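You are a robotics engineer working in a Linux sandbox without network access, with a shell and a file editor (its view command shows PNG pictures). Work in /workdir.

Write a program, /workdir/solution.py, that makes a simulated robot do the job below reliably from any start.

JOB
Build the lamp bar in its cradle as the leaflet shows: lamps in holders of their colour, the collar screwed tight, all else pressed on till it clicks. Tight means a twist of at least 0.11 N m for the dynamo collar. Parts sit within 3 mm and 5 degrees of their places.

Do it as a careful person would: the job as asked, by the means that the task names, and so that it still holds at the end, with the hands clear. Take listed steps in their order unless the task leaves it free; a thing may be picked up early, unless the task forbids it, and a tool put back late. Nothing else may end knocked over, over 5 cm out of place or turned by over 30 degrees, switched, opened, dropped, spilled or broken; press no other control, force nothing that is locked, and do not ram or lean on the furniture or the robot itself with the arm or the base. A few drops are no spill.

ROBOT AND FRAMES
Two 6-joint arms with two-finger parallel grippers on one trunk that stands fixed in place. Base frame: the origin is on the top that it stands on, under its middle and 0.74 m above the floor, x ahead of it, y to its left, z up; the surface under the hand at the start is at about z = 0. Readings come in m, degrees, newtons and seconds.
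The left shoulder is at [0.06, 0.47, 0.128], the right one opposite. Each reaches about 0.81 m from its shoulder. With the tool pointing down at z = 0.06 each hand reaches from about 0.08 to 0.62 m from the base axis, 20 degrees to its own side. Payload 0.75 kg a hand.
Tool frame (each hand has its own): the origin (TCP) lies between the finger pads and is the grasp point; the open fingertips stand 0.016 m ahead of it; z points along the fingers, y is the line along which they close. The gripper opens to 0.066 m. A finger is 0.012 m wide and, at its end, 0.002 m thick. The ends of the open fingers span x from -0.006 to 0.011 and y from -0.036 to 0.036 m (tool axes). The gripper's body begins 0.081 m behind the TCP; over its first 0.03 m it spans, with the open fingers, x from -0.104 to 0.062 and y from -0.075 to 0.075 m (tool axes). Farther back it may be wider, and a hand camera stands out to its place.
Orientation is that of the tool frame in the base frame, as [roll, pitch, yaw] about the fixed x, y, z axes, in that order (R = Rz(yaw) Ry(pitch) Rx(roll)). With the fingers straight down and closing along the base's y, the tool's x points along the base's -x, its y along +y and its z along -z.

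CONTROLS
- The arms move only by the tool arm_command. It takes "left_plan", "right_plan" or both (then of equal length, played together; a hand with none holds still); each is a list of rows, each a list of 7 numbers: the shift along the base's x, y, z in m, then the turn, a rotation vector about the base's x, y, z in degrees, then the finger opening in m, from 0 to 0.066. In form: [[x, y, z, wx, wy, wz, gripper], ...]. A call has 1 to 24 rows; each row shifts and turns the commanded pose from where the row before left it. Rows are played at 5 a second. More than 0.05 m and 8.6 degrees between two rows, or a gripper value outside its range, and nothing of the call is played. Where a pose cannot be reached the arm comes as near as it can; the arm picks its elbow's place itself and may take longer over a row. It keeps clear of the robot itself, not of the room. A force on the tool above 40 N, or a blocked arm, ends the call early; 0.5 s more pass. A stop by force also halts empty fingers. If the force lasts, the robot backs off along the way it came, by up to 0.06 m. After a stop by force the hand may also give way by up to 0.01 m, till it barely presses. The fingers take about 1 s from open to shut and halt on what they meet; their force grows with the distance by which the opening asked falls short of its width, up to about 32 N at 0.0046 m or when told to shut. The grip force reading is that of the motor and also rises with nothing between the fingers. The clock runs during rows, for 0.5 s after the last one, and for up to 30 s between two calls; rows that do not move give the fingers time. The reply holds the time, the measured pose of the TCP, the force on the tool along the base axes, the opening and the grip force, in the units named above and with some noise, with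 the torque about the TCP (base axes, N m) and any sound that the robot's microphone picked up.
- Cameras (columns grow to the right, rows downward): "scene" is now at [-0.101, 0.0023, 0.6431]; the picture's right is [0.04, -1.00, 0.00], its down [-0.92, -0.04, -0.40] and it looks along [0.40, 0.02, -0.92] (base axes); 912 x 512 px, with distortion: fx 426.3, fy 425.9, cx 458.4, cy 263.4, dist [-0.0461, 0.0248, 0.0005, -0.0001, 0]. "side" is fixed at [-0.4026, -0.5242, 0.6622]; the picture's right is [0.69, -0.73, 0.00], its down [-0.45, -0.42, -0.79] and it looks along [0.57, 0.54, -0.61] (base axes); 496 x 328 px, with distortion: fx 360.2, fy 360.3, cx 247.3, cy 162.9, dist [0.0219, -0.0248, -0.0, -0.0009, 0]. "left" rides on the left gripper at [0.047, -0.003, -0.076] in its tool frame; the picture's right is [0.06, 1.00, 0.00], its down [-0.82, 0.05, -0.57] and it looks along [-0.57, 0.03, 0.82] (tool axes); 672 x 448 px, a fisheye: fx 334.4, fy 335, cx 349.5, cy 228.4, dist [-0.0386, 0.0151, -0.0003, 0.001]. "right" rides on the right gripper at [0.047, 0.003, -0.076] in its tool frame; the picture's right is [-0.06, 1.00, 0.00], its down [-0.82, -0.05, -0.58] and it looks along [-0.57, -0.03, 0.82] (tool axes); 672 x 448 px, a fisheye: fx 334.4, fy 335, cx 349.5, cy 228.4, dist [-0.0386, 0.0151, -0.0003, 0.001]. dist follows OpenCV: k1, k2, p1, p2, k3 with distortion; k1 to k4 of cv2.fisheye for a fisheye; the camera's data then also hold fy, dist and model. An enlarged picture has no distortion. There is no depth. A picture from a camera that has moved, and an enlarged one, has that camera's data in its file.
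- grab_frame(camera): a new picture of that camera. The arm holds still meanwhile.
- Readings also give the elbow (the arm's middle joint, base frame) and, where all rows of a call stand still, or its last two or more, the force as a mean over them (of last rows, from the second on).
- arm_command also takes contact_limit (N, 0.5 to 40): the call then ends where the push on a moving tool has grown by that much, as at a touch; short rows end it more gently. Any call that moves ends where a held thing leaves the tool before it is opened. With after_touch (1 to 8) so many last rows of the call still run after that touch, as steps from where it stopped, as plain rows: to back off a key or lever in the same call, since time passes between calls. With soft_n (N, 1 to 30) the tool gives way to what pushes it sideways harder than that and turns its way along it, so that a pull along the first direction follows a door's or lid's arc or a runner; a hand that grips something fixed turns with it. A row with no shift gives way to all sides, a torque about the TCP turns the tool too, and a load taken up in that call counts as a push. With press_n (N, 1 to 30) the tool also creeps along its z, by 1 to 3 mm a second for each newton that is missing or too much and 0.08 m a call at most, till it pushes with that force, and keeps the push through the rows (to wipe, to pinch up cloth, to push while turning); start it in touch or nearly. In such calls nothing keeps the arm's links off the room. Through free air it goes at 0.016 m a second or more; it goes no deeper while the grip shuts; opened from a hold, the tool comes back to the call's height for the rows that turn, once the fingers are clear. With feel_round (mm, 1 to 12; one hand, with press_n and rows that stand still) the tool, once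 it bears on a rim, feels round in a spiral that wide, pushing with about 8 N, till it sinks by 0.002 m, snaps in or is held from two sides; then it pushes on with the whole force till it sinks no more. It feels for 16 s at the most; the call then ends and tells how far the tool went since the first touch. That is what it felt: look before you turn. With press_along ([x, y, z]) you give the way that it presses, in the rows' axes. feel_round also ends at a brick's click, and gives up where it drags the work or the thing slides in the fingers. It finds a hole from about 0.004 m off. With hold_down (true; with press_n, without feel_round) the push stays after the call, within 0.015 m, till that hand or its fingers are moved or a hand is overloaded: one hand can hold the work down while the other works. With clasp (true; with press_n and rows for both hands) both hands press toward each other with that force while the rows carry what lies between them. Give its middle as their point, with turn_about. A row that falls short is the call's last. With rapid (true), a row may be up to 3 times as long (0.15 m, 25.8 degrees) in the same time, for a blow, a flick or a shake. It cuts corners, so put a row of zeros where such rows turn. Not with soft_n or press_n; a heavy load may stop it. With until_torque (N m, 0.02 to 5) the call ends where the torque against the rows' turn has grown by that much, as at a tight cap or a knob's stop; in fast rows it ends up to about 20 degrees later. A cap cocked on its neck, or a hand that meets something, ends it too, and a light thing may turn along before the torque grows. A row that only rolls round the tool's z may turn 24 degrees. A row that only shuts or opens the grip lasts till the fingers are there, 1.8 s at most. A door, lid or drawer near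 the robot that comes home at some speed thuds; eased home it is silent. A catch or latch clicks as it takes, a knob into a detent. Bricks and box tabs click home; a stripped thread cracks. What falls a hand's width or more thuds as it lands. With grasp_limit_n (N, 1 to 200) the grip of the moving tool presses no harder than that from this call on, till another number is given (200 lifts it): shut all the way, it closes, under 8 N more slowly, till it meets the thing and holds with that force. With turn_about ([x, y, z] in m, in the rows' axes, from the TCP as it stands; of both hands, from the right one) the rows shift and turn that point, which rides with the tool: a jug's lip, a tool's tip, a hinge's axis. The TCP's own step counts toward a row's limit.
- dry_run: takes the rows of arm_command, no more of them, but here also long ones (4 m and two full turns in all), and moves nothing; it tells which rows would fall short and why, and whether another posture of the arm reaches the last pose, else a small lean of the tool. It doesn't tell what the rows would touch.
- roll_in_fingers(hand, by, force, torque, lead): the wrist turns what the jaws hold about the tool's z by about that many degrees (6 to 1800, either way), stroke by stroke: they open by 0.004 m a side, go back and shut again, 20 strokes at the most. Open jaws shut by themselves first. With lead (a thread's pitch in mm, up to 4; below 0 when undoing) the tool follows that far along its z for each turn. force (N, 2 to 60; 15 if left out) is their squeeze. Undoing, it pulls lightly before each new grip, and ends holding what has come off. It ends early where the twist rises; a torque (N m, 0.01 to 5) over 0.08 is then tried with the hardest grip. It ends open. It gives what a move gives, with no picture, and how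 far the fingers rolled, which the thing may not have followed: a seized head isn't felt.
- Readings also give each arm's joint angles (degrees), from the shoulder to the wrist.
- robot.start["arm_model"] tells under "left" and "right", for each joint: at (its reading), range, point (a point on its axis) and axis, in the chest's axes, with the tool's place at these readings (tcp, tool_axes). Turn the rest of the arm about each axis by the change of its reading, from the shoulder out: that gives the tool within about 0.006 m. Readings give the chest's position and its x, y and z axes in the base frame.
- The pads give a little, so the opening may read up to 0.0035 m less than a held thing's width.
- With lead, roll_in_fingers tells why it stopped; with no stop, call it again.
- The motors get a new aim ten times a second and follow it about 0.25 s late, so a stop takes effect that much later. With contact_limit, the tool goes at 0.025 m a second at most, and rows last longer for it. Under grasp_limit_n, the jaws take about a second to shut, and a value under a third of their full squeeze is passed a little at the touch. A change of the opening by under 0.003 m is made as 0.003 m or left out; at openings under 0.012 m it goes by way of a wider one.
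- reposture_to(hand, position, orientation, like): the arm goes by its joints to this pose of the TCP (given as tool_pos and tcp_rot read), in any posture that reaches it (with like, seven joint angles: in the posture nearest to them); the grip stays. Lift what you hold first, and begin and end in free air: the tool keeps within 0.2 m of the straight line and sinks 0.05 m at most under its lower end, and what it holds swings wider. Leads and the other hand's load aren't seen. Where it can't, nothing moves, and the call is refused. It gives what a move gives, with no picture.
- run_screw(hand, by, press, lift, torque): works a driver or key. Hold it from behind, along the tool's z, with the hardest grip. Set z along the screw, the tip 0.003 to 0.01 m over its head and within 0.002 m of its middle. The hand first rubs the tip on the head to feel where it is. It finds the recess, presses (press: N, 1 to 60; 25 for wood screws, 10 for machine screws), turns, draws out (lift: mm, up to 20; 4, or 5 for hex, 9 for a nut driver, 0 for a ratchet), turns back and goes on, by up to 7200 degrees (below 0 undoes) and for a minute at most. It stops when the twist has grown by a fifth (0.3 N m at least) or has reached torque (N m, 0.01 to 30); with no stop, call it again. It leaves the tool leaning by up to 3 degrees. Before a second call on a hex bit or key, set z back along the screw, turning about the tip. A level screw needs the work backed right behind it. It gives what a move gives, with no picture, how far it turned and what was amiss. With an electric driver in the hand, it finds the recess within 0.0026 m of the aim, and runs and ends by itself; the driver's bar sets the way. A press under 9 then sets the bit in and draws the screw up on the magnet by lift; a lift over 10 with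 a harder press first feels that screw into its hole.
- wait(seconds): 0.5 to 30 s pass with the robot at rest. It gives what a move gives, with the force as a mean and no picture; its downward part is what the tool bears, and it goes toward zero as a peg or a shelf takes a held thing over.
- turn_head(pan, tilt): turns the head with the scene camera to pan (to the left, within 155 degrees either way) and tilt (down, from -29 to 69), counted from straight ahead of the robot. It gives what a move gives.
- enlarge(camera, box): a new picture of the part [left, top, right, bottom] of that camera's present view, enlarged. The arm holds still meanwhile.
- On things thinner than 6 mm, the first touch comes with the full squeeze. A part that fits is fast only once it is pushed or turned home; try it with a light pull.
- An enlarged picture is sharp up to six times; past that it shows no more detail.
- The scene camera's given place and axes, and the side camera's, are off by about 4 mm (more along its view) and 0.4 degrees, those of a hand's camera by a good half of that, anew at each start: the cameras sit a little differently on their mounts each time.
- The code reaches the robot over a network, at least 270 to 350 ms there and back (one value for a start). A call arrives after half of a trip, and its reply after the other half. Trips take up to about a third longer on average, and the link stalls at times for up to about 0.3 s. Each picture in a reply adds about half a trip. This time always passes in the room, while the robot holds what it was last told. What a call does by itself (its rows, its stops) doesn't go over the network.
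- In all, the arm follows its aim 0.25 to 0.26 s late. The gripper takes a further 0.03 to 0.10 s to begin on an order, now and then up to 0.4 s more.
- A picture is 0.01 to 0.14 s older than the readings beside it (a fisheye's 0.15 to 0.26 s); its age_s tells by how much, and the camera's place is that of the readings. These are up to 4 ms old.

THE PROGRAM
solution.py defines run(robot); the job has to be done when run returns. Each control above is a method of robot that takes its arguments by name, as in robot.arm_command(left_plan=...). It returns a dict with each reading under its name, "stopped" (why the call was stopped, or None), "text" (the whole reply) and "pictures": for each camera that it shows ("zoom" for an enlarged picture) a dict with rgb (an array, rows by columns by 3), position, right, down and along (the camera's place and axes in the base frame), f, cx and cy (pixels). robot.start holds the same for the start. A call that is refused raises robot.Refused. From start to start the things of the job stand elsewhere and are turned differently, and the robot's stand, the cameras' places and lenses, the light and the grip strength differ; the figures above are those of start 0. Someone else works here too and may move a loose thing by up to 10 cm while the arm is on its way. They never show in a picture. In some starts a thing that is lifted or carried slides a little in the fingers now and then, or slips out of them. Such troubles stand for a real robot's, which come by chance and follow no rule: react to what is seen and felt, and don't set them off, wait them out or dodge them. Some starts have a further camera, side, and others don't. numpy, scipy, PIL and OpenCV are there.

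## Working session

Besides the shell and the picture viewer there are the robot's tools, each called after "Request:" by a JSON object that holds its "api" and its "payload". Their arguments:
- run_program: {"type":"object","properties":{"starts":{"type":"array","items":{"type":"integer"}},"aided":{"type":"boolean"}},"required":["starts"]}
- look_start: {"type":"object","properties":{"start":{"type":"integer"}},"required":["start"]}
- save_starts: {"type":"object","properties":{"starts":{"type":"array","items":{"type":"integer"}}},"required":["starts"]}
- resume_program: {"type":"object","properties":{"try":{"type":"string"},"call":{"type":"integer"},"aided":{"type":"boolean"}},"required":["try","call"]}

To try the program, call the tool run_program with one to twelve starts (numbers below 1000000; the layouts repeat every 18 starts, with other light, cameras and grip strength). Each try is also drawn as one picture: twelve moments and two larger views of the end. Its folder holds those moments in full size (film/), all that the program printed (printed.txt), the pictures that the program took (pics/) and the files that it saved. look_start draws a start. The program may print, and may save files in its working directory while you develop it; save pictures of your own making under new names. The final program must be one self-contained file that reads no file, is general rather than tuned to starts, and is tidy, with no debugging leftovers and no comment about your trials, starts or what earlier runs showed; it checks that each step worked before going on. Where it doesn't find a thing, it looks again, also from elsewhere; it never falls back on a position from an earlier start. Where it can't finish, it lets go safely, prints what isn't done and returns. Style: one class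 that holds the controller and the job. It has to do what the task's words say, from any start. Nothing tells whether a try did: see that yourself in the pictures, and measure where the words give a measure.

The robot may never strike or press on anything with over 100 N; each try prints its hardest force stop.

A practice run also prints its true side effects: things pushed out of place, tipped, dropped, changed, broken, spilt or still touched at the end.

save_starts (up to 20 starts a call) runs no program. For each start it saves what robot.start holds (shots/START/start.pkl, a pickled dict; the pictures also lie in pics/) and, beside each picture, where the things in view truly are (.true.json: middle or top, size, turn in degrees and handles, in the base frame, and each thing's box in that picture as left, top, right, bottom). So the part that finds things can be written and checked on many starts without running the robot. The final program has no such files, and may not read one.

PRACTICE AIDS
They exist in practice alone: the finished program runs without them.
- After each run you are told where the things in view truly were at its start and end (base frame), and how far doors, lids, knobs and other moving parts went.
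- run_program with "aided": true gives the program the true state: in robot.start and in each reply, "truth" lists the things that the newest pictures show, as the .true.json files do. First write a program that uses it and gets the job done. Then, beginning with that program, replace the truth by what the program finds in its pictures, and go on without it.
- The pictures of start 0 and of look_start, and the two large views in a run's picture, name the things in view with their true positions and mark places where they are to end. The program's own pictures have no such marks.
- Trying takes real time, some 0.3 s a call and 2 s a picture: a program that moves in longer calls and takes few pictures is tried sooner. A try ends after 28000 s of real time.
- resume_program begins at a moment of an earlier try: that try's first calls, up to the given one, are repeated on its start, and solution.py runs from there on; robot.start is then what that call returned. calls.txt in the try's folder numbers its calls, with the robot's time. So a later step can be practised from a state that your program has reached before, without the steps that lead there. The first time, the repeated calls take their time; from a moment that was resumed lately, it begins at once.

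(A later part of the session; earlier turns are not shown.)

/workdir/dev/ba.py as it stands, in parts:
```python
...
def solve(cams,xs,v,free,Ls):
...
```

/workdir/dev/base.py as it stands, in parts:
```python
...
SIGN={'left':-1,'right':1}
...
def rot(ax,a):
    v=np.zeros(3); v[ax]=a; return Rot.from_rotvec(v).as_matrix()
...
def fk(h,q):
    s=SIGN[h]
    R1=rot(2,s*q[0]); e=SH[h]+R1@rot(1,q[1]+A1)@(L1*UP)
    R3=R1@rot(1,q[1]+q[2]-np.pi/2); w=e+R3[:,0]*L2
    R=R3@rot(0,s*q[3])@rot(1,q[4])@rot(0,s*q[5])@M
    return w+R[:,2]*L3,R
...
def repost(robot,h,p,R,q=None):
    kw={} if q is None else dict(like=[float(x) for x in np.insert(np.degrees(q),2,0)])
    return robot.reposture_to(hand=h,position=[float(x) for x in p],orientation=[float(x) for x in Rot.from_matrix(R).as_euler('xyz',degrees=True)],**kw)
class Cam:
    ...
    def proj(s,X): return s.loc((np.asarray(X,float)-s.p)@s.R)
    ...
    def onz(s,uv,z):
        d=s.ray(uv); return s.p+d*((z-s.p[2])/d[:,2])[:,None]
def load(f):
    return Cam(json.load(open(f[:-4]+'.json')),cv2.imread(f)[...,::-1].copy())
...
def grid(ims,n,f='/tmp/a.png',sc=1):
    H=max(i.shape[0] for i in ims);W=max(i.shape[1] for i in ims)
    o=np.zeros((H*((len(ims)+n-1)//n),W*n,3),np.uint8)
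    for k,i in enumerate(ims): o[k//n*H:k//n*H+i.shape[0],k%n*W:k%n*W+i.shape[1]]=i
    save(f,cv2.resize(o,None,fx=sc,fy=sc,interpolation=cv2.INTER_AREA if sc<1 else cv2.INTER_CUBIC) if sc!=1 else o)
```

View /tmp/a.png

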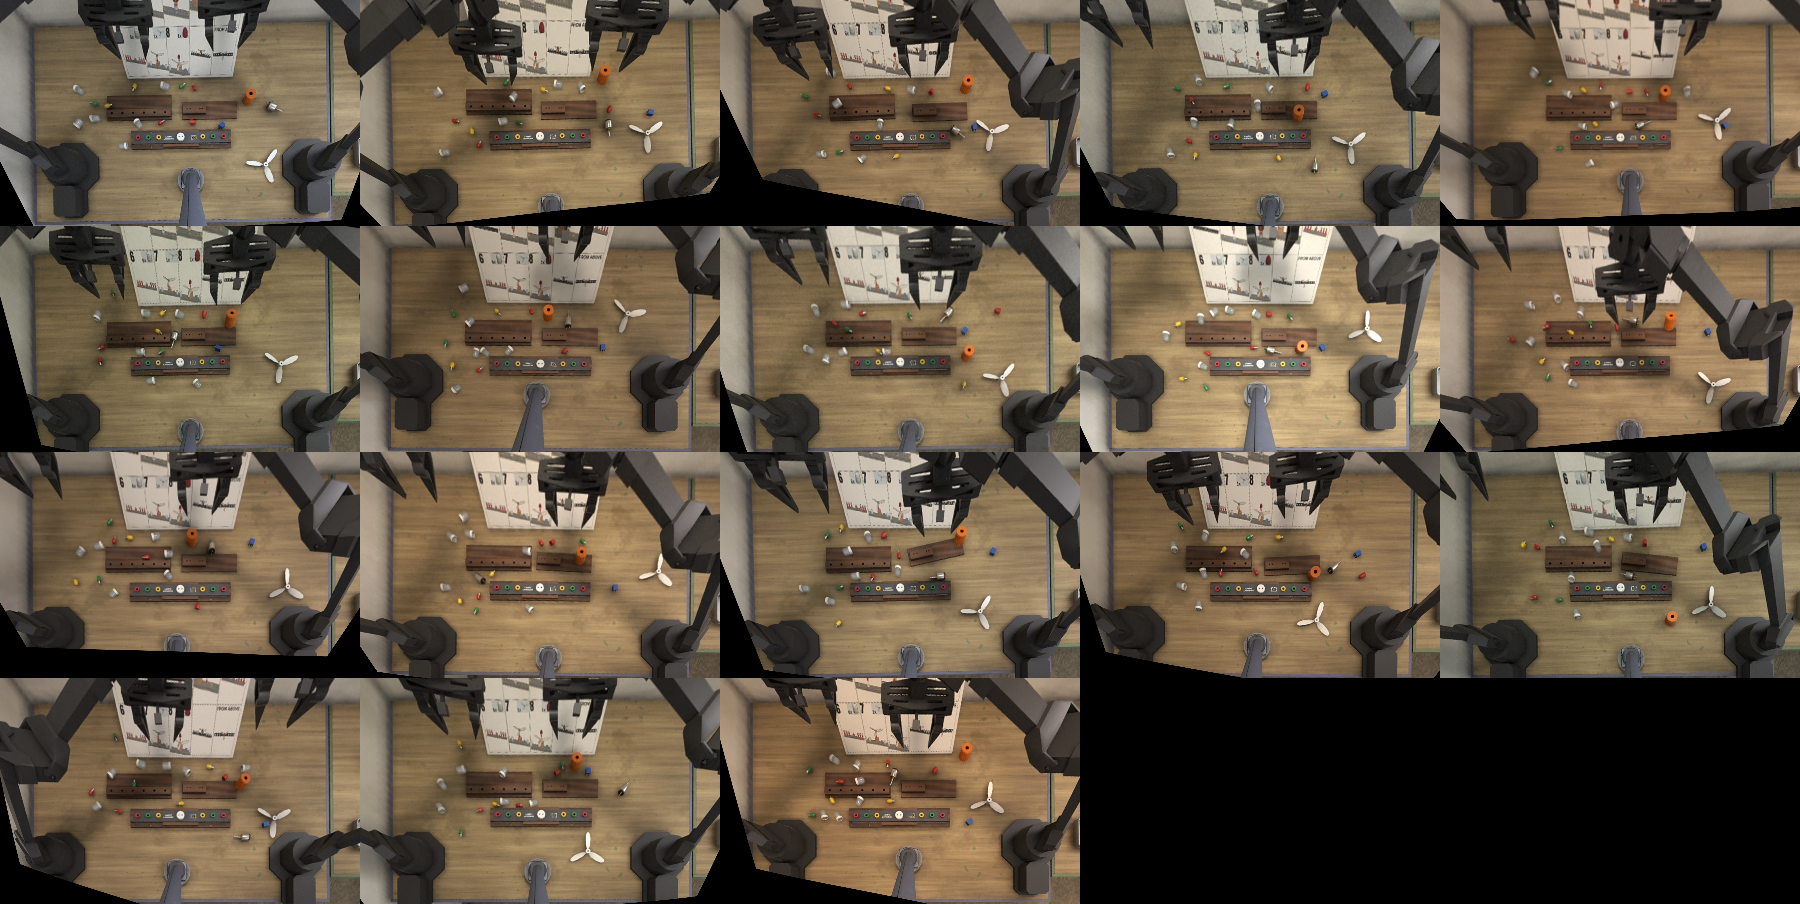

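```bash
cd /workdir/dev; cat > t2.py <<'EOF'
from base import *
import glob
f=sorted(glob.glob('../runs/003_start0/pics/*zoom.png')); C=[load(x) for x in f]
def ray(k,u,v): return C[k].ray([u%912,v%514])[0]
a=C[2].onz([90,989-514],0.002)[0]; b=C[3].onz([1693-912,991-514],0.002)[0]; print(a,b,np.linalg.norm(a-b))
r1,r2=ray(0,13,10),ray(1,1749,9)
for z in (0.2,0.22,0.24,0.26,0.28): 
    p=C[0].p; A=p+r1*(z-p[2])/r1[2]; B=p+r2*(z-p[2])/r2[2]; print(z,A,B,np.linalg.norm(A-B))
C=C[4:]
def P(k,u,v,z): return C[k].onz([u%912,v%514],z/1000)[0]*1000
def chain(name,k,z,pts):
    X=[P(k,*p,z) for p in pts]; print(name,[round(float(np.linalg.norm(x-X[0])),1) for x in X])
chain('dyn axis',5,12,[(1478,247),(1578,285),(1596,290),(1690,323)])
chain('dyn shaft',5,12,[(1650,301),(1646,315)])
chain('cap',4,9,[(373,374),(457,379)]);chain('capw',4,9,[(380,342),(376,404)])
chain('lamp',3,7,[(1627,911),(1688,873),(1718,858)])
chain('prop',6,16,[(444,682),(411,672),(479,692),(433,680),(456,686)])
chain('blade',6,8,[(434,690),(139,650),(604,974)])
chain('collar',5,43,[(1236,117),(1171,110),(1301,125),(1213,115),(1258,120)])
# triangulate trunk from hand pictures
L=pickle.load(open('../runs/005_start0/log.pkl','rb'))
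ims=[]
for s,box in ((0,(400,320,540,512)),(6,(380,290,520,512)),(8,(380,290,520,512))):
    c=load(f'../shots/{s}/pics/000_scene.png'); im=cv2.resize(c.rgb,None,fx=3,fy=3)
    t=np.linspace(0,6.28,40)
    for z,r in ((0,0.055),(0.05,0.05),(0.1,0.035),(0.2,0.03),(0.3,0.03)):
        for u in c.proj(np.c_[r*np.cos(t),r*np.sin(t),t*0+z]): cv2.circle(im,(int(u[0]*3),int(u[1]*3)),1,(255,0,255),-1)
    ims.append(im[box[1]*3:box[3]*3,box[0]*3:box[2]*3])
c=load('../shots/0/pics/000_side.png'); im=cv2.resize(c.rgb,None,fx=2,fy=2)
for z in np.arange(0,0.7,0.05): cv2.circle(im,tuple(int(x*2) for x in c.proj([0,0,z])),2,(255,0,255),-1)
ims.append(im[:,150:750])
grid(ims,4,sc=0.75)
EOF
python3 t2.py
```

```text
[0.4215 0.2414 0.002 ] [ 0.4216 -0.1775  0.002 ] 0.41887125823964166
0.2 [0.6688 0.2781 0.2   ] [ 0.6699 -0.2039  0.2   ] 0.4820598482804116
0.22 [0.637  0.2663 0.22  ] [ 0.6381 -0.1952  0.22  ] 0.46154666324720267
0.24 [0.6052 0.2545 0.24  ] [ 0.6062 -0.1865  0.24  ] 0.44103347821399363
0.26 [0.5735 0.2427 0.26  ] [ 0.5744 -0.1779  0.26  ] 0.4205202931807847
0.28 [0.5417 0.2308 0.28  ] [ 0.5426 -0.1692  0.28  ] 0.4000071081475756
dyn axis [0.0, 29.9, 35.1, 62.6]
dyn shaft [0.0, 5.3]
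cap [0.0, 23.9]
capw [0.0, 19.9]
lamp [0.0, 20.6, 30.2]
prop [0.0, 8.3, 8.8, 2.8, 3.0]
blade [0.0, 75.3, 74.6]
collar [0.0, 18.7, 18.7, 6.6, 6.3]
```

View /tmp/a.png

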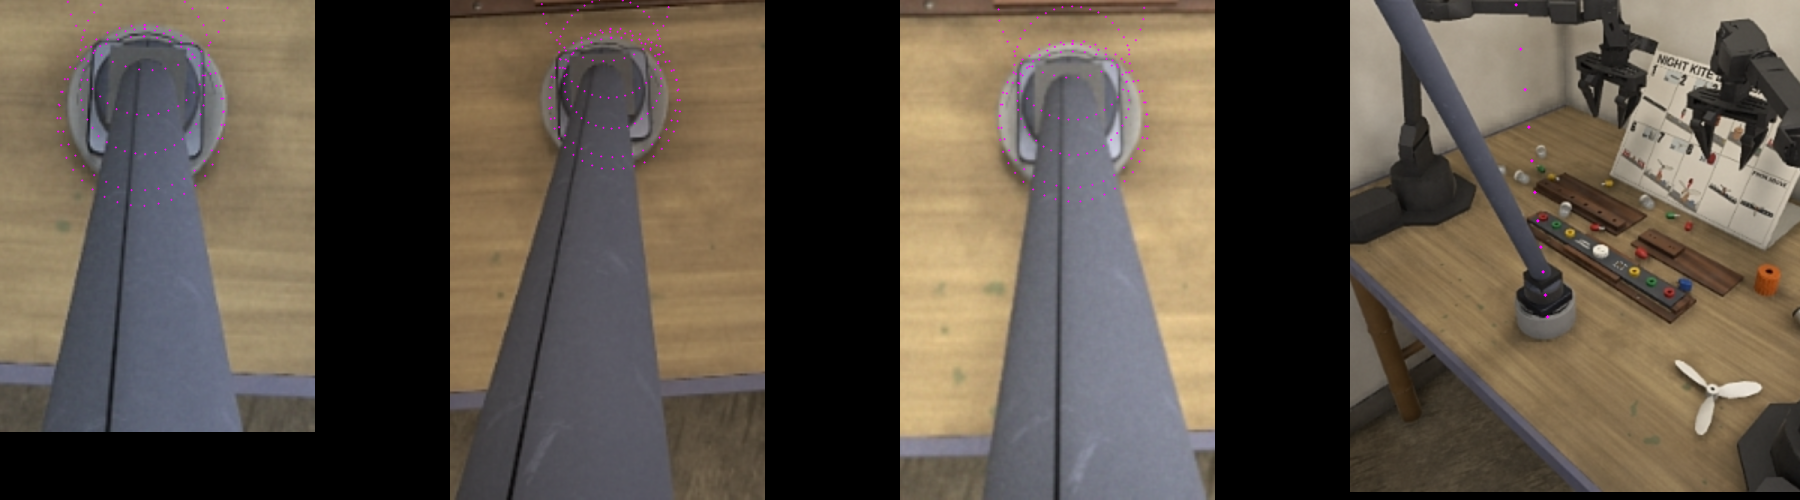

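```bash
cd /workdir/dev; cat > t3.py <<'EOF'
from base import *
import collections
B=pickle.load(open('bars.pkl','rb')); D=collections.defaultdict(list)
def ft(x):
    l=np.log(np.asarray(x,float)+10); return np.stack([l[...,0]-l[...,1],l[...,2]-l[...,1],l.mean(-1)],-1)
for s in range(18):
    c=load(f'../shots/{s}/pics/000_scene.png'); F=ft(c.rgb); _,a,b=B[s]; R=rot(2,a)
    at=lambda P:(lambda u:F[u[...,1].clip(0,511),u[...,0].clip(0,911)])(np.int32(c.proj(P).round()))
    g=np.array([[x,y,0] for x in np.arange(-0.15,0.2,0.01) for y in np.arange(-0.4,0.4,0.01)])@R.T+b*[1,1,0]
    tb=np.median(at(g),0); D['table_abs'].append(tb)
    def add(k,P): D[k].append(np.median(at(np.array(P)).reshape(-1,3),0)-tb)
    t=np.linspace(0,6.28,12); ring=np.c_[np.cos(t),np.sin(t),0*t]
    add('boss',b+ring*0.01); add('board',[b+R@[0.015,y,-0.007] for y in (-.145,-.105,.105,.145)]); add('rack',[b+R@[0.15,y,-0.024] for y in np.arange(0.08,0.25,0.01)])
    add('leaflet',[b+R@[0.26,y,-0.02] for y in np.arange(-0.15,0.15,0.01)])
    for t in json.load(open(f'../shots/{s}/pics/000_scene.true.json'))['things']:
        l,tp,r,bt=t['box']; X=F[tp:bt,l:r].reshape(-1,3)-tb; n=t['name']
        if 'lens' in n or n in('dynamo','propeller'): k=X[X[:,1]>np.percentile(X[:,1],80 if n!='propeller' else 90)]
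        else:
            d=np.linalg.norm(X[:,:2],axis=1); k=X[d>np.percentile(d,70)]
        D[n].append(np.median(k,0))
    for h in SIGN:
        im=ft(cv2.imread(f'../shots/{s}/pics/000_{h}.png')[...,::-1]); X=im[20:150,150:520].reshape(-1,3); X=X[(X[:,2]>4.6)&(X[:,1]<-0.15)]; tb=np.median(X,0); D['hand table_abs'].append(tb)
        for t in json.load(open(f'../shots/{s}/pics/000_{h}.true.json'))['things']:
            l,tp,r,bt=t['box']; n=t['name']
            if min(l,tp)<1 or bt>165 or l<90 or r>600: continue
            X=im[tp:bt,l:r].reshape(-1,3)-tb
            if 'lens' in n or n in('dynamo','propeller'): k=X[X[:,1]>np.percentile(X[:,1],80)]
            else:
                d=np.linalg.norm(X[:,:2],axis=1); k=X[d>np.percentile(d,70)]
            D['hand '+n].append(np.median(k,0))
for k,v in sorted(D.items()): print(f'{k:20s}',len(v),np.median(v,0).round(2),np.percentile(v,5,0).round(2),np.percentile(v,95,0).round(2))
EOF
python3 t3.py
```

```text
Traceback (most recent call last):
  File "/workdir/dev/t3.py", line 24, in <module>
    l,tp,r,bt=t['box']; n=t['name']
              ~^^^^^^^
KeyError: 'box'
```

```bash
cd /workdir/dev; sed -i "s/l,tp,r,bt=t\['box'\]; n=t/l,tp,r,bt=t.get('box',[0]*4); n=t/" t3.py; python3 t3.py
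```

```text
blinker block        18 [-0.48  0.76 -0.05] [-0.53  0.71 -0.22] [-0.41  0.8   0.05]
board                18 [-0.15  0.27 -0.21] [-0.16  0.26 -0.41] [-0.14  0.29 -0.12]
boss                 18 [-0.14  0.23  0.78] [-0.18  0.22  0.63] [-0.13  0.25  0.8 ]
dynamo               18 [-0.13  0.23  0.34] [-0.14  0.17  0.02] [-0.1   0.25  0.53]
dynamo collar        18 [ 0.51 -0.62 -0.65] [ 0.44 -0.72 -0.81] [ 0.54 -0.37 -0.55]
green lamp           36 [-0.69 -0.26 -0.43] [-0.8  -0.3  -0.63] [-0.6  -0.21 -0.28]
hand blinker block   4 [-0.41  0.69  0.07] [-0.46  0.61 -0.12] [-0.33  0.75  0.3 ]
hand dynamo          13 [-0.11  0.23  0.25] [-0.13  0.19  0.12] [-0.1   0.25  0.49]
hand dynamo collar   7 [ 0.46 -0.39 -0.54] [ 0.33 -0.45 -0.58] [ 0.48 -0.26  0.1 ]
hand green lamp      16 [-0.74 -0.25 -0.35] [-0.83 -0.31 -0.51] [-0.58 -0.18 -0.15]
hand lamp lens       55 [-0.15  0.26  0.38] [-0.17  0.24  0.26] [-0.14  0.27  0.56]
hand red lamp        26 [ 0.8   0.12 -0.32] [ 0.65  0.07 -0.5 ] [ 0.94  0.17 -0.2 ]
hand table_abs       36 [ 0.17 -0.3   4.87] [ 0.12 -0.33  4.8 ] [ 0.21 -0.28  5.  ]
hand yellow lamp     18 [ 0.04 -0.86  0.06] [ 0.01 -1.06 -0.07] [ 0.06 -0.62  0.13]
lamp lens            108 [-0.15  0.24  0.28] [-0.16  0.22  0.18] [-0.13  0.26  0.39]
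leaflet              18 [-0.12  0.21  0.48] [-0.12  0.2   0.34] [-0.11  0.22  0.56]
propeller            18 [-0.14  0.24  0.69] [-0.15  0.23  0.26] [-0.13  0.27  0.8 ]
rack                 18 [ 0.1   0.07 -0.48] [ 0.09  0.05 -0.7 ] [ 0.12  0.09 -0.42]
red lamp             36 [ 0.83  0.11 -0.44] [ 0.69  0.06 -0.62] [ 0.91  0.15 -0.33]
table_abs            18 [ 0.17 -0.3   4.72] [ 0.13 -0.32  4.63] [ 0.22 -0.27  4.8 ]
yellow lamp          36 [ 0.06 -0.81 -0.01] [ 0.04 -1.04 -0.16] [ 0.06 -0.64  0.15]
```

```bash
cd /workdir
cd dev; cat > p1_geo.py <<'EOF'
"""Builds the lamp bar in its cradle, step by step as the leaflet shows.

The cameras and both arms are first calibrated on the cradle and the racks. Parts are found by
colour and located by fitting their outlines. A lying part is picked with the hand leaning one
way and set upright by leaning the other way; where that cannot be done from where it lies, it
is first laid down somewhere better. Lengths are in metres and angles in radians, except in the
tables of shapes, which are in millimetres.
"""
from types import SimpleNamespace

import cv2
import numpy as np
from scipy.optimize import least_squares
from scipy.spatial.transform import Rotation

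MM, DEG = 1e-3, np.pi / 180
EX, EY, EZ = np.eye(3)

# ---------------------------------------------------------------- geometry


def frame(position=(0, 0, 0), turn=(0, 0, 0)):
    """Poses (4 x 4) from positions and rotation vectors; both may be arrays of them."""
    position, turn = np.broadcast_arrays(np.asarray(position, float), np.asarray(turn, float))
    pose = np.zeros(position.shape[:-1] + (4, 4))
    pose[..., :3, :3] = Rotation.from_rotvec(np.array(turn.reshape(-1, 3))).as_matrix().reshape(turn.shape + (3,))
    pose[..., :3, 3] = position
    pose[..., 3, 3] = 1
    return pose


def turned(axis, angle):
    return frame(turn=np.multiply.outer(angle, axis))


def nudge(steps):
    """Poses from six numbers each: a shift and a rotation vector."""
    return frame(steps[..., :3], steps[..., 3:6])


def shifted(pose, shift):
    return frame(shift) @ pose


def inverse(pose):
    return np.linalg.inv(pose)


def carry(pose, points):
    """Points (n x 3) moved by one pose or by each of an array of poses."""
    return points @ np.swapaxes(pose[..., :3, :3], -1, -2) + pose[..., None, :3, 3]


def difference(start, end):
    """The shift and the rotation vector, in base axes, that lead from one pose to another."""
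    turn = Rotation.from_matrix(end[..., :3, :3] @ np.swapaxes(start[..., :3, :3], -1, -2))
    return np.concatenate([end[..., :3, 3] - start[..., :3, 3], turn.as_rotvec()], -1)


def moved(pose, steps):
    """The pose shifted and turned about its own origin, in base axes."""
    return frame(pose[:3, 3] + steps[..., :3], steps[..., 3:6]) @ frame(-pose[:3, 3]) @ pose


def norm(vectors):
    return np.linalg.norm(vectors, axis=-1)


def unit(vectors):
    return vectors / (norm(vectors)[..., None] + 1e-12)


def dot(a, b):
    return (a * b).sum(-1)


def circle(count):
    angles = np.arange(count) * 2 * np.pi / count
    return np.stack([np.cos(angles), np.sin(angles), 0 * angles], -1)


def ramp(value, low, high):
    return np.clip((value - low) / (high - low), 0, 1)


# ---------------------------------------------------------------- the arms

SIDE = {"left": -1, "right": 1}
SHOULDER = {"left": np.array([0.06, 0.47, 0.128]), "right": np.array([0.06, -0.47, 0.128])}
UPPER_ARM, UPPER_BEND, FOREARM, HAND_LENGTH = 0.3059, np.arctan(0.2), 0.3, 0.2
JOINT_RANGE = np.array([[-175, 175], [-104, 70], [2, 178], [-175, 175], [-105, 126], [-175, 175]]) * DEG
FLANGE = turned(EY, 90 * DEG)
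FULLY_OPEN = 0.066


def arm_links(hand, joints):
    """Elbow, wrist and tool pose for joint angles (... x 6)."""
    side, q = SIDE[hand], np.moveaxis(joints, -1, 0)
    waist = shifted(turned(EZ, side * q[0]), SHOULDER[hand])
    elbow = waist @ turned(EY, q[1] + UPPER_BEND) @ frame(UPPER_ARM * EZ)
    wrist = elbow @ turned(EY, q[2] - UPPER_BEND - np.pi / 2) @ frame(FOREARM * EX)
    tool = wrist @ turned(EX, side * q[3]) @ turned(EY, q[4]) @ turned(EX, side * q[5])
    return elbow[..., :3, 3], wrist[..., :3, 3], tool @ FLANGE @ frame(HAND_LENGTH * EZ)


def tool_pose(hand, joints):
    return arm_links(hand, joints)[2]


def solve_arm(hand, tool):
    """Both sets of joint angles (... x 2 x 6) for tool poses; nan where out of reach."""
    side = SIDE[hand]
    wrist = tool[..., :3, 3] - HAND_LENGTH * tool[..., :3, 2] - SHOULDER[hand]
    out, up, span = norm(wrist[..., :2]), wrist[..., 2], norm(wrist)
    cosine = (UPPER_ARM ** 2 + span ** 2 - FOREARM ** 2) / (2 * UPPER_ARM * span)
    waist = np.arctan2(wrist[..., 1], wrist[..., 0])
    upper = np.arctan2(out, up) - np.arccos(np.clip(cosine, -1, 1))
    lower = np.arctan2(out - UPPER_ARM * np.sin(upper), up - UPPER_ARM * np.cos(upper))
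    rest = np.swapaxes(turned(EZ, waist) @ turned(EY, lower - np.pi / 2), -1, -2)[..., :3, :3]
    rest = rest @ tool[..., :3, :3] @ FLANGE[:3, :3].T
    joints = np.stack([np.stack([
        side * waist, upper - UPPER_BEND, lower - upper + UPPER_BEND,
        side * np.arctan2(flip * rest[..., 1, 0], -flip * rest[..., 2, 0]),
        flip * np.arccos(np.clip(rest[..., 0, 0], -1, 1)),
        side * np.arctan2(flip * rest[..., 0, 1], flip * rest[..., 0, 2])], -1) for flip in (1, -1)], -2)
    joints[cosine >= 1] = np.nan
    return joints


def joint_room(joints):
    """How far the nearest joint is from the end of its range (negative: beyond it or out of reach)."""
    room = np.minimum(joints - JOINT_RANGE[:, 0], JOINT_RANGE[:, 1] - joints).min(-1)
    return np.nan_to_num(room, nan=-1.0)


def joint_give(joints):
    """How far each joint sags under the arm's weight, and how far it sticks behind its aim."""
    upper = joints[1] + UPPER_BEND
    out = UPPER_ARM * np.sin(upper) + FOREARM * np.sin(joints[1] + joints[2])
    sag = np.array([0, 0.1 + 2.3 * out, 0.5, 0, 0, 0])
    stick = np.array([0.3, 0.15 + 1.2 * out, 0.45, 0.2, 0.2, 0.3])
    return sag * DEG, stick * DEG


def hand_pieces(opening):
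    """The gripper as convex pieces, each given by two cross sections (z, x from, x to, y from, y to)."""
    gap = opening / MM / 2
    pieces = [[(-81, -23, 23, -75, 75), (-112, -23, 23, -75, 75)],
              [(-112, -30, 30, -30, 30), (-215, -30, 30, -30, 30)],
              [(-68, 42, 56, -9, 9), (-88, 20, 63, -9, 9)],
              [(-95, -95, -50, -27, 27), (-128, -108, -25, -27, 27)],
              [(-128, -108, -25, -27, 27), (-148, -70, -25, -27, 27)]]
    finger = [(16, -5, 6, 0, 2), (-32, -21, 22, 5, 26), (-50, -27, 29, 7, 30), (-81, -23, 23, 9, 30)]
    for side in (1, -1):
        cuts = [(z, x0, x1, side * (gap + y0), side * (gap + y1)) for z, x0, x1, y0, y1 in finger]
        pieces += [list(pair) for pair in zip(cuts, cuts[1:])]
    return np.array(pieces) * MM


def piece_points(piece, spacing):
    """Points on the skin of one piece of the gripper."""
    points = []
    for share in np.linspace(0, 1, int(abs(piece[1, 0] - piece[0, 0]) / spacing) + 2):
        z, x0, x1, y0, y1 = piece[0] + share * (piece[1] - piece[0])
        x, y = np.meshgrid(*[np.linspace(a, b, int(abs(b - a) / spacing) + 2) for a, b in ((x0, x1), (y0, y1))])
        skin = np.ones(x.shape, bool)
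        skin[1:-1, 1:-1] = share in (0, 1)
        points.append(np.stack([x[skin], y[skin], np.full(skin.sum(), z)], -1))
    return np.vstack(points)


EOF
cat > p2_shapes.py <<'EOF'
# ---------------------------------------------------------------- shapes


def lathe(colour, profile, x=0, y=0, weight=1.0):
    """A solid of revolution about z; the profile runs as (radius, z) from its bottom to its top."""
    profile, centre = np.array(profile, float) * MM, np.array([x, y, 0]) * MM
    steps = np.diff(profile, axis=0)
    normals = unit(np.stack([steps[:, 1], -steps[:, 0]], -1))
    ring = circle(int(np.clip(profile[:, 0].max() / (0.35 * MM), 8, 32)))
    skin, sides, rims = [], [], []
    for start, step, normal in zip(profile, steps, normals):
        count = int(norm(step) / (1.5 * MM)) + 1
        for radius, z in start + np.outer((np.arange(count) + 0.5) / count, step):
            sides.append((radius, z, *normal))
            area = np.full((len(ring), 1), radius * norm(step) / count)
            skin.append(np.hstack([centre + radius * ring + z * EZ, normal[0] * ring + normal[1] * EZ, area]))
    for (radius, z), below, above in zip(profile[1:], normals, normals[1:]):
        if below @ above < 0.6:
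            rims.append(np.hstack([centre + radius * ring + z * EZ, np.cross(EZ, ring),
                                   below[0] * ring + below[1] * EZ, above[0] * ring + above[1] * EZ]))
    heights = profile[1:-1, 1] + np.arange(len(profile) - 2) * 1e-9

    def holds(points):
        radius = np.interp(points[..., 2], heights, profile[1:-1, 0])
        between = (points[..., 2] > profile[0, 1] + 0.2 * MM) & (points[..., 2] < profile[-1, 1] - 0.2 * MM)
        return between & (norm(points[..., :2] - centre[:2]) < radius - 0.2 * MM)

    return SimpleNamespace(colour=colour, weight=weight, centre=centre, skin=np.vstack(skin), holds=holds,
                           sides=np.array(sides), rims=np.vstack(rims))


def rod(colour, radius, bottom, top, **more):
    return lathe(colour, [(0, bottom), (radius, bottom), (radius, top), (0, top)], **more)


def dome(colour, radius, bottom, waist, top, **more):
    arc = [(radius * np.cos(a), waist + (top - waist) * np.sin(a)) for a in np.linspace(0, 80 * DEG, 6)]
    return lathe(colour, [(0, bottom), (radius, bottom)] + arc + [(0, top)], **more)


def block(colour, half_x, half_y, bottom, top, x=0, y=0, spacing=1.5, weight=1.0):
    half = np.array([half_x, half_y, (top - bottom) / 2]) * MM
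    centre = np.array([x, y, (top + bottom) / 2]) * MM
    counts = (2 * half / (spacing * MM)).astype(int) + 1
    ticks = [np.outer((np.arange(n) + 0.5) / n * 2 - 1, axis) * half for n, axis in zip(counts, np.eye(3))]
    skin, rims = [], []
    for k in range(3):
        first, second = np.eye(3)[k - 1], np.eye(3)[k - 2]
        face = (ticks[k - 1][:, None] + ticks[k - 2]).reshape(-1, 3)
        for a in (1, -1):
            normal = a * np.eye(3)[k]
            skin.append(np.hstack([centre + face + normal * half, np.tile([*normal, MM ** 2], (len(face), 1))]))
            for b in (1, -1):
                faces = np.tile(np.concatenate([np.eye(3)[k], a * first, b * second]), (counts[k], 1))
                rims.append(np.hstack([centre + ticks[k] + (a * first + b * second) * half, faces]))
    return SimpleNamespace(colour=colour, weight=weight, centre=centre, skin=np.vstack(skin), sides=np.zeros((0, 4)),
                           holds=lambda points: (abs(points - centre) < half - 0.2 * MM).all(-1),
                           rims=np.vstack(rims))


def blade(heading):
    """One flat blade of the propeller."""
    along = np.linspace(12, 73, 24)
    half = np.interp(along, [8, 22, 42, 68, 75], [2, 7.5, 9, 6.5, 2])
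    skin = [(r, s * w, 8, 0, 0, up, w * MM) for r, w in zip(along, half) for s in (-0.6, 0, 0.6) for up in (1, -1)]
    skin += [(r, s * w, 8, 0, s, 0, w * MM / 3) for r, w in zip(along, half + 1) for s in (-1, 1)]
    skin, pose = np.array(skin), turned(EZ, heading)
    skin = np.hstack([carry(pose, skin[:, :3] * MM), carry(pose, skin[:, 3:6]), skin[:, 6:] * MM])
    return SimpleNamespace(colour="pale", weight=0.5, centre=np.zeros(3), skin=skin, sides=np.zeros((0, 4)),
                           holds=lambda points: np.zeros(points.shape[:-1], bool), rims=np.zeros((0, 12)))


def shape(*solids, creases=True):
    """Solids joined into one thing, with a sample of its skin to compare with the colours in a picture."""
    chance, spots = np.random.default_rng(0), []
    for solid in solids:
        covered = np.any([other.holds(solid.skin[:, :3] + 0.5 * MM * solid.skin[:, 3:6]) for other in solids], 0)
        share = solid.skin[:, 6] * ~covered
        count = int(30 + 130 * min(solid.weight, 1))
        picks = np.searchsorted(np.cumsum(share) / share.sum(), (np.arange(count) + chance.random(count)) / count)
        spots.append(solid.skin[picks, :6])
    return SimpleNamespace(solids=solids, spots=spots, creases=creases,
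                           skin=np.vstack([solid.skin[:, :3] for solid in solids]))


def outline(thing, eye):
    """Points and directions of the edges that show from an eye, all in the thing's own frame."""
    points, tangents, trust = [], [], []
    for solid in thing.solids:
        spot, along, first, second = np.split(solid.rims, 4, axis=1)
        first, second = dot(first, eye - spot) > 0, dot(second, eye - spot) > 0
        shows = (first != second) | (first & second & thing.creases)
        points.append(spot[shows])
        tangents.append(along[shows])
        trust.append(np.where(first != second, 1, 0.5)[shows])
        radius, z, outward, upward = solid.sides[solid.sides[:, 2] > 0.05].T
        sight = eye - solid.centre
        cosine = (radius - upward * (sight[2] - z) / outward) / norm(sight[:2])
        shows = abs(cosine) < 1
        for side in (1, -1):
            angle = np.arctan2(sight[1], sight[0]) + side * np.arccos(cosine[shows])
            ray = np.stack([np.cos(angle), np.sin(angle), 0 * angle], -1)
            spot = solid.centre + radius[shows, None] * ray + z[shows, None] * EZ
            points.append(spot)
            tangents.append(unit(np.cross(outward[shows, None] * ray + upward[shows, None] * EZ, eye - spot)))
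            trust.append(np.ones(len(spot)))
    points, tangents, trust = np.vstack(points), np.vstack(tangents), np.concatenate(trust)
    way = points[:, None] + unit(eye - points)[:, None] * (np.geomspace(0.6, 60, 20) * MM)[:, None]
    shows = ~np.any([solid.holds(way).any(1) for solid in thing.solids], 0)
    return points[shows], tangents[shows], trust[shows]


BOARD_Z, HOLDER_Z, BOSS_Z = 23, 31, 33
HOLDERS = [(165, "red"), (125, "green"), (85, "yellow"), (-85, "yellow"), (-125, "green"), (-165, "red")]
FITTINGS = [rod(colour, 9, BOARD_Z, HOLDER_Z, y=y, weight=0.15) for y, colour in HOLDERS]
FITTINGS.append(rod("pale", 14.7, BOARD_Z, BOSS_Z, weight=0.15))
FURNITURE = {
    "bar": shape(block("wood", 37, 199, 0, 8, spacing=14), block("board", 21, 185, 19, BOARD_Z, spacing=12),
                 block("wood", 32.7, 69.7, 8, 20, spacing=12), *FITTINGS, creases=False),
    "lamp rack": shape(block("wood", 50, 130, 0, 6, spacing=12), block("wood", 14, 126, 6, 20, x=-28, spacing=12),
                       *[rod("dark", 4.05, 19.9, 20, x=-28, y=42 * k - 105) for k in range(6)], creases=False),
    "plug rack": shape(block("wood", 35, 110, 0, 6, spacing=12), block("wood", 18, 45, 6, 18, y=60, spacing=12),
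                       creases=False)}
SOCKETS = shape(*FITTINGS)

PARTS = {
    "dynamo": shape(rod("metal", 12, 4.5, 30), rod("dark", 12, 0, 4.5, weight=0.25),
                    rod("yellow", 4, 30, 35, weight=0.1), rod("metal", 2.5, 35, 62, weight=0.35),
                    *[rod("yellow", 1.5, -9, 0, y=y, weight=0.05) for y in (6, -6)]),
    "collar": shape(rod("orange", 19, 0, 43)),
    "blinker": shape(block("blue", 7, 9, 0, 20), *[rod("yellow", 1.3, -7, 0, y=y, weight=0.1) for y in (4.5, -4.5)]),
    "lens": shape(dome("glass", 11, 7.5, 24, 34), rod("white", 12, 0, 7.5, weight=0.6)),
    "propeller": shape(rod("pale", 8.5, 0, 16), *[blade(k * 120 * DEG) for k in range(3)]),
    "cap": shape(lathe("red", [(0, 0), (10, 0), (9.8, 6), (8.8, 12), (6.8, 18), (3.5, 22.5), (1, 24), (0, 24)])),
    **{colour + " lamp": shape(dome(colour, 7, 0, 13, 20), rod("metal", 3.5, -10, 0, weight=0.3))
       for colour in ("red", "green", "yellow")}}


EOF
cat > p3_vision.py <<'EOF'
# ---------------------------------------------------------------- pictures

# Hues as (log red/green, log blue/green), counted from the hue of the table top.
HUES = {"table": [(0, 0), (0.02, -0.15)], "wood": [(0.12, 0.07), (0.25, 0.03)], "grey": [(-0.14, 0.24)],
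        "red": [(0.6, 0.12), (0.95, 0.1)], "green": [(-0.5, -0.15), (-0.8, -0.3)],
        "yellow": [(0.05, -0.5), (0.06, -0.95)], "orange": [(0.42, -0.35), (0.52, -0.7)], "blue": [(-0.4, 0.66)]}


def project(view, local):
    """Pixels of points that are given in the camera's own frame."""
    flat = local[..., :2] / np.maximum(local[..., 2:], 1e-3)
    if view.model == "fisheye":
        off = norm(local[..., :2])[..., None] + 1e-12
        angle = np.arctan2(off, local[..., 2:])
        flat = local[..., :2] / off * angle * np.polyval([*view.dist[::-1], 1], angle ** 2)
    elif view.model == "radial":
        k1, k2, p1, p2, k3 = view.dist
        square, x, y = np.minimum(dot(flat, flat), 4)[..., None], flat[..., :1], flat[..., 1:]
        skew = np.concatenate([2 * p1 * x * y + p2 * (square + 2 * x * x),
                               2 * p2 * x * y + p1 * (square + 2 * y * y)], -1)
        flat = flat * np.polyval([k3, k2, k1, 1], square) + skew
    return flat * view.focal + view.centre


def pixels(view, points):
    return project(view, (points - view.pose[:3, 3]) @ view.pose[:3, :3])


def lookup(image, spots):
    """The image's values at pixels (... x 2), zero outside of it."""
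    flat = np.asarray(spots, np.float32).reshape(-1, 2)
    rows = np.resize(flat, (len(flat) // 1000 + 1, 1000, 2))
    values = cv2.remap(image, rows, None, cv2.INTER_LINEAR)
    return values.reshape(-1, *image.shape[2:])[:len(flat)].reshape(spots.shape[:-1] + image.shape[2:])


def log_colours(rgb):
    """Hue (two numbers) and brightness of each pixel."""
    red, green, blue = np.moveaxis(np.log(rgb + np.float32(10)), -1, 0)
    return np.stack([red - green, blue - green, (red + green + blue) / 3], -1)


def colour_maps(view, table_hue, grain):
    """For each colour of the shapes, how well each pixel matches it; grain is the pixels to a millimetre."""
    tone = log_colours(cv2.GaussianBlur(view.rgb.astype(np.float32), (0, 0), max(0.5, 0.15 * grain)))
    first, second = tone[..., 0] - np.float32(table_hue[0]), tone[..., 1] - np.float32(table_hue[1])
    gaps = {name: np.min([np.hypot(first - a, second - b) for a, b in hues], 0) for name, hues in HUES.items()}
    nearest = np.min(list(gaps.values()), 0)
    maps = {name: np.exp((nearest - gap) * 25) for name, gap in gaps.items()}
    total = sum(maps.values())
    maps = {name: share / total for name, share in maps.items()}
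    table = (maps["table"] > 0.7) & (view.free > 0)
    light = tone[..., 2] - (np.median(tone[..., 2][table]) if table.mean() > 0.05 else 4.75)
    maps["dark"] = (1 - ramp(light, -0.7, -0.4)) * (1 - maps["wood"])
    maps["board"] = maps["grey"] * (1 - ramp(light, 0, 0.2))
    maps["metal"] = maps["grey"] * ramp(light, -0.75, -0.5)
    maps["pale"] = maps["grey"] * ramp(light, -0.3, -0.1)
    window = (2 * int(14 * grain) + 1,) * 2
    around = cv2.blur(maps["pale"] * light, window) / (cv2.blur(maps["pale"], window) + 1e-4)
    brighter = ramp(light - around, -0.02, 0.12)
    maps["white"] = maps["pale"] * (0.4 + 0.6 * brighter)
    maps["glass"] = maps["grey"] * ramp(light, -0.55, -0.35) * (1 - 0.5 * brighter)
    return {name: share.astype(np.float32) for name, share in maps.items()}


def cover(mask, view, points, margin=0, value=0):
    """Paints over the convex outline of points."""
    local = (points - view.pose[:3, 3]) @ view.pose[:3, :3]
    local = local[local[:, 2] > 0.02]
    if len(local) > 2:
        hull = cv2.convexHull(np.int32(np.clip(project(view, local), -9999, 9999).round()))
        cv2.fillConvexPoly(mask, hull, value)
        if margin >= 1:
            cv2.polylines(mask, [hull], True, value, 2 * int(margin))


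def likeness(view, thing, poses, halo=1.5 * MM):
    """For each pose, how well the thing's colours show inside its outline and not around it (up to 1)."""
    local = inverse(view.pose) @ poses
    total = weights = 0
    for solid, spots in zip(thing.solids, thing.spots):
        points = carry(local, spots[:, :3])
        normals = spots[:, 3:] @ np.swapaxes(local[..., :3, :3], -1, -2)
        facing = -dot(normals, unit(points))
        inner, outer = project(view, points), project(view, points + halo * normals)
        front = np.maximum(facing, 0)
        inside = front * lookup(view.free, inner)
        beside = (abs(facing) < 0.3) * lookup(view.free, outer)
        colour = view.maps[solid.colour]
        match = dot(inside, lookup(colour, inner)) / (inside.sum(-1) + 0.1 * front.sum(-1) + 1e-6) * 1.1
        spill = dot(beside, lookup(colour, outer)) / (beside.sum(-1) + 1)
        total, weights = total + solid.weight * (match - 0.6 * spill), weights + solid.weight
    return total / weights


def best_guess(merit, spread, first=600, rounds=5):
    """The steps, drawn within about the spread of zero, for which the merit is highest."""
    chance, spread = np.random.default_rng(1), np.asarray(spread, float)
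    steps = chance.normal(size=(first, len(spread))) * spread
    steps[0] = 0
    for round_ in range(rounds + 1):
        merits = merit(steps) - 0.004 * dot(steps / (spread + 1e-9), steps / (spread + 1e-9))
        order = np.argsort(-merits)[:8]
        if round_ == rounds:
            return steps[order[0]], merits[order[0]]
        jitter = chance.normal(size=(112, len(spread))) * spread * 0.4 * 0.65 ** round_
        steps = np.vstack([steps[order], np.repeat(steps[order], 14, 0) + jitter])


def find_edges(view, local, thing, reach):
    """Pairs the thing's outline with the strongest edges within reach (pixels) across it."""
    points, tangents, trust = outline(thing, inverse(local)[:3, 3])
    ahead = carry(local, points)
    spots = project(view, ahead)
    along = project(view, carry(local, points + 0.1 * MM * tangents)) - spots
    across = unit(along[:, ::-1] * [1, -1])
    offsets = np.linspace(-reach, reach, int(4 * reach) + 5)
    line = spots[:, None] + across[:, None] * offsets[:, None]
    seen = (lookup(view.free, line).min(1) > 0.99) & (ahead[:, 2] > 0.02)
    gap = across[:, None] * view.blur
    edge = norm(lookup(view.smooth, line + gap) - lookup(view.smooth, line - gap))
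    peak = np.argmax((edge * np.exp(-0.5 * (offsets / reach) ** 2))[:, 1:-1], 1) + 1
    before, top, after = (edge[np.arange(len(peak)), peak + k] for k in (-1, 0, 1))
    found = seen & (top >= before) & (top >= after) & (top > 6)
    offset = offsets[peak] + (offsets[1] - offsets[0]) * (before - after) / np.minimum(
        2 * (before - 2 * top + after), -1e-6)
    weight = trust * np.minimum(top / 25, 1)
    return SimpleNamespace(points=points[found], spots=(spots + across * offset[:, None])[found],
                           across=across[found], weight=weight[found], seen=trust[seen].sum())


def fit_edges(sightings, spread, reaches, start=None):
    """Adjusts numbers, each expected within its spread of zero, till outlines lie on the pictures' edges.

    sightings(numbers) lists (view, the thing's pose in the camera's frame, thing); reaches are in
    units of each view's blur. Gives the numbers, their information matrix and the share of the
    outlines that found an edge.
    """
    spread = np.asarray(spread, float)
    numbers = np.zeros(len(spread)) if start is None else start
    for reach in reaches:
        pairs = [find_edges(view, local, thing, reach * view.blur) for view, local, thing in sightings(numbers)]

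        def misses(values):
            return np.concatenate([dot(project(view, carry(local, pair.points)) - pair.spots, pair.across) / view.blur
                                   for (view, local, _), pair in zip(sightings(values), pairs)])

        miss, trust = misses(numbers), np.concatenate([pair.weight for pair in pairs])
        slopes = np.stack([(misses(numbers + step) - miss) / 0.01 for step in np.diag(spread) * 0.01], -1)
        for scale in (0.5, 0.3, 0.2):
            weight = trust / (1 + (miss / (scale * reach)) ** 2) / max(0.6, 0.25 * reach) ** 2
            information = slopes.T @ (slopes * weight[:, None]) + np.eye(len(spread))
            step = -np.linalg.solve(information, slopes.T @ (miss * weight) + numbers / spread)
            numbers, miss = numbers + step * spread, miss + slopes @ step
    share = trust[abs(miss) < 0.8].sum() / (sum(pair.seen for pair in pairs) + 5)
    return numbers, information / np.outer(spread, spread), share


def make_view(picture):
    """A picture with its camera, as read; free marks the pixels that nothing known hides."""
    axes = Rotation.from_matrix(np.column_stack([picture["right"], picture["down"], picture["along"]]))
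    view = SimpleNamespace(
        rgb=picture["rgb"], model=picture.get("model"), dist=picture.get("dist"),
        focal=np.array([picture["f"], picture.get("fy", picture["f"])]),
        centre=np.array([picture["cx"], picture["cy"]]), read=frame(picture["position"], axes.as_rotvec()),
        free=np.ones(picture["rgb"].shape[:2], np.float32), blur=1.0)
    view.pose = view.read
    view.smooth = cv2.GaussianBlur(view.rgb.astype(np.float32), (0, 0), 0.8)
    return view


EOF
cat > build.sh <<'EOF'
cd /workdir/dev; cat p[0-9]_*.py > core.py
EOF
sh build.sh; cat > t4.py <<'EOF'
from core import *
import base, glob, json, time
from base import grid
def view(f):
    d=json.load(open(f[:-4]+'.json')); d['rgb']=cv2.imread(f)[...,::-1].copy(); return make_view(d)
def draw(v,thing,pose,im=None,col=(255,0,255),r=14):
    im=v.rgb.copy() if im is None else im
    P,_,_=outline(thing,(inverse(pose)@v.pose)[:3,3])
    for u in pixels(v,carry(pose,P)): cv2.circle(im,tuple(int(a*16) for a in np.clip(u,-9,2000)),r,col,-1,cv2.LINE_AA,4)
    return im
if __name__=='__main__':
    q=np.radians([[50,10,80,30,60,-100],[20,-10,100,-30,-60,10]])
    for h in SIDE: print(np.degrees(solve_arm(h,tool_pose(h,q))).round(2)[[0,1],[0,1]], tool_pose(h,q[0])[:3,3]-base.fk(h,q[0])[0])
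    V=[view(f) for f in sorted(glob.glob('../runs/003_start0/pics/*zoom.png'))[4:]]
    ims=[]
    for k in (3,5,7):
        v=V[k]; hue=np.median(log_colours(v.rgb).reshape(-1,3),0) if k!=3 else np.array([0.13,-0.29]); print(hue); t=time.time(); m=colour_maps(v,hue,3.5); print(time.time()-t)
        ims+=[v.rgb,np.uint8(255*np.stack([m['white'],m['glass'],m['metal']*0],-1)),np.uint8(255*np.clip(np.stack([m['red']+m['yellow']+m['orange'],m['green']+m['yellow']+m['orange']/2+m['wood']*.3,m['dark']],-1),0,1))]
    grid(ims,3,sc=0.5)
EOF
python3 t4.py
```

```text
[[  50.   10.   80.   30.   60. -100.]
 [  20.  -10.  100.  -30.  -60.   10.]] [-0.     -0.0002 -0.0003]
[[  50.   10.   80.   30.   60. -100.]
 [  20.  -10.  100.  -30.  -60.   10.]] [-0.      0.0002 -0.0003]
[ 0.13 -0.29]
0.2107400894165039
[ 0.1262 -0.2313  4.661 ]
0.16208100318908691
[ 0.1246 -0.2513  4.4562]
0.11795735359191895
```

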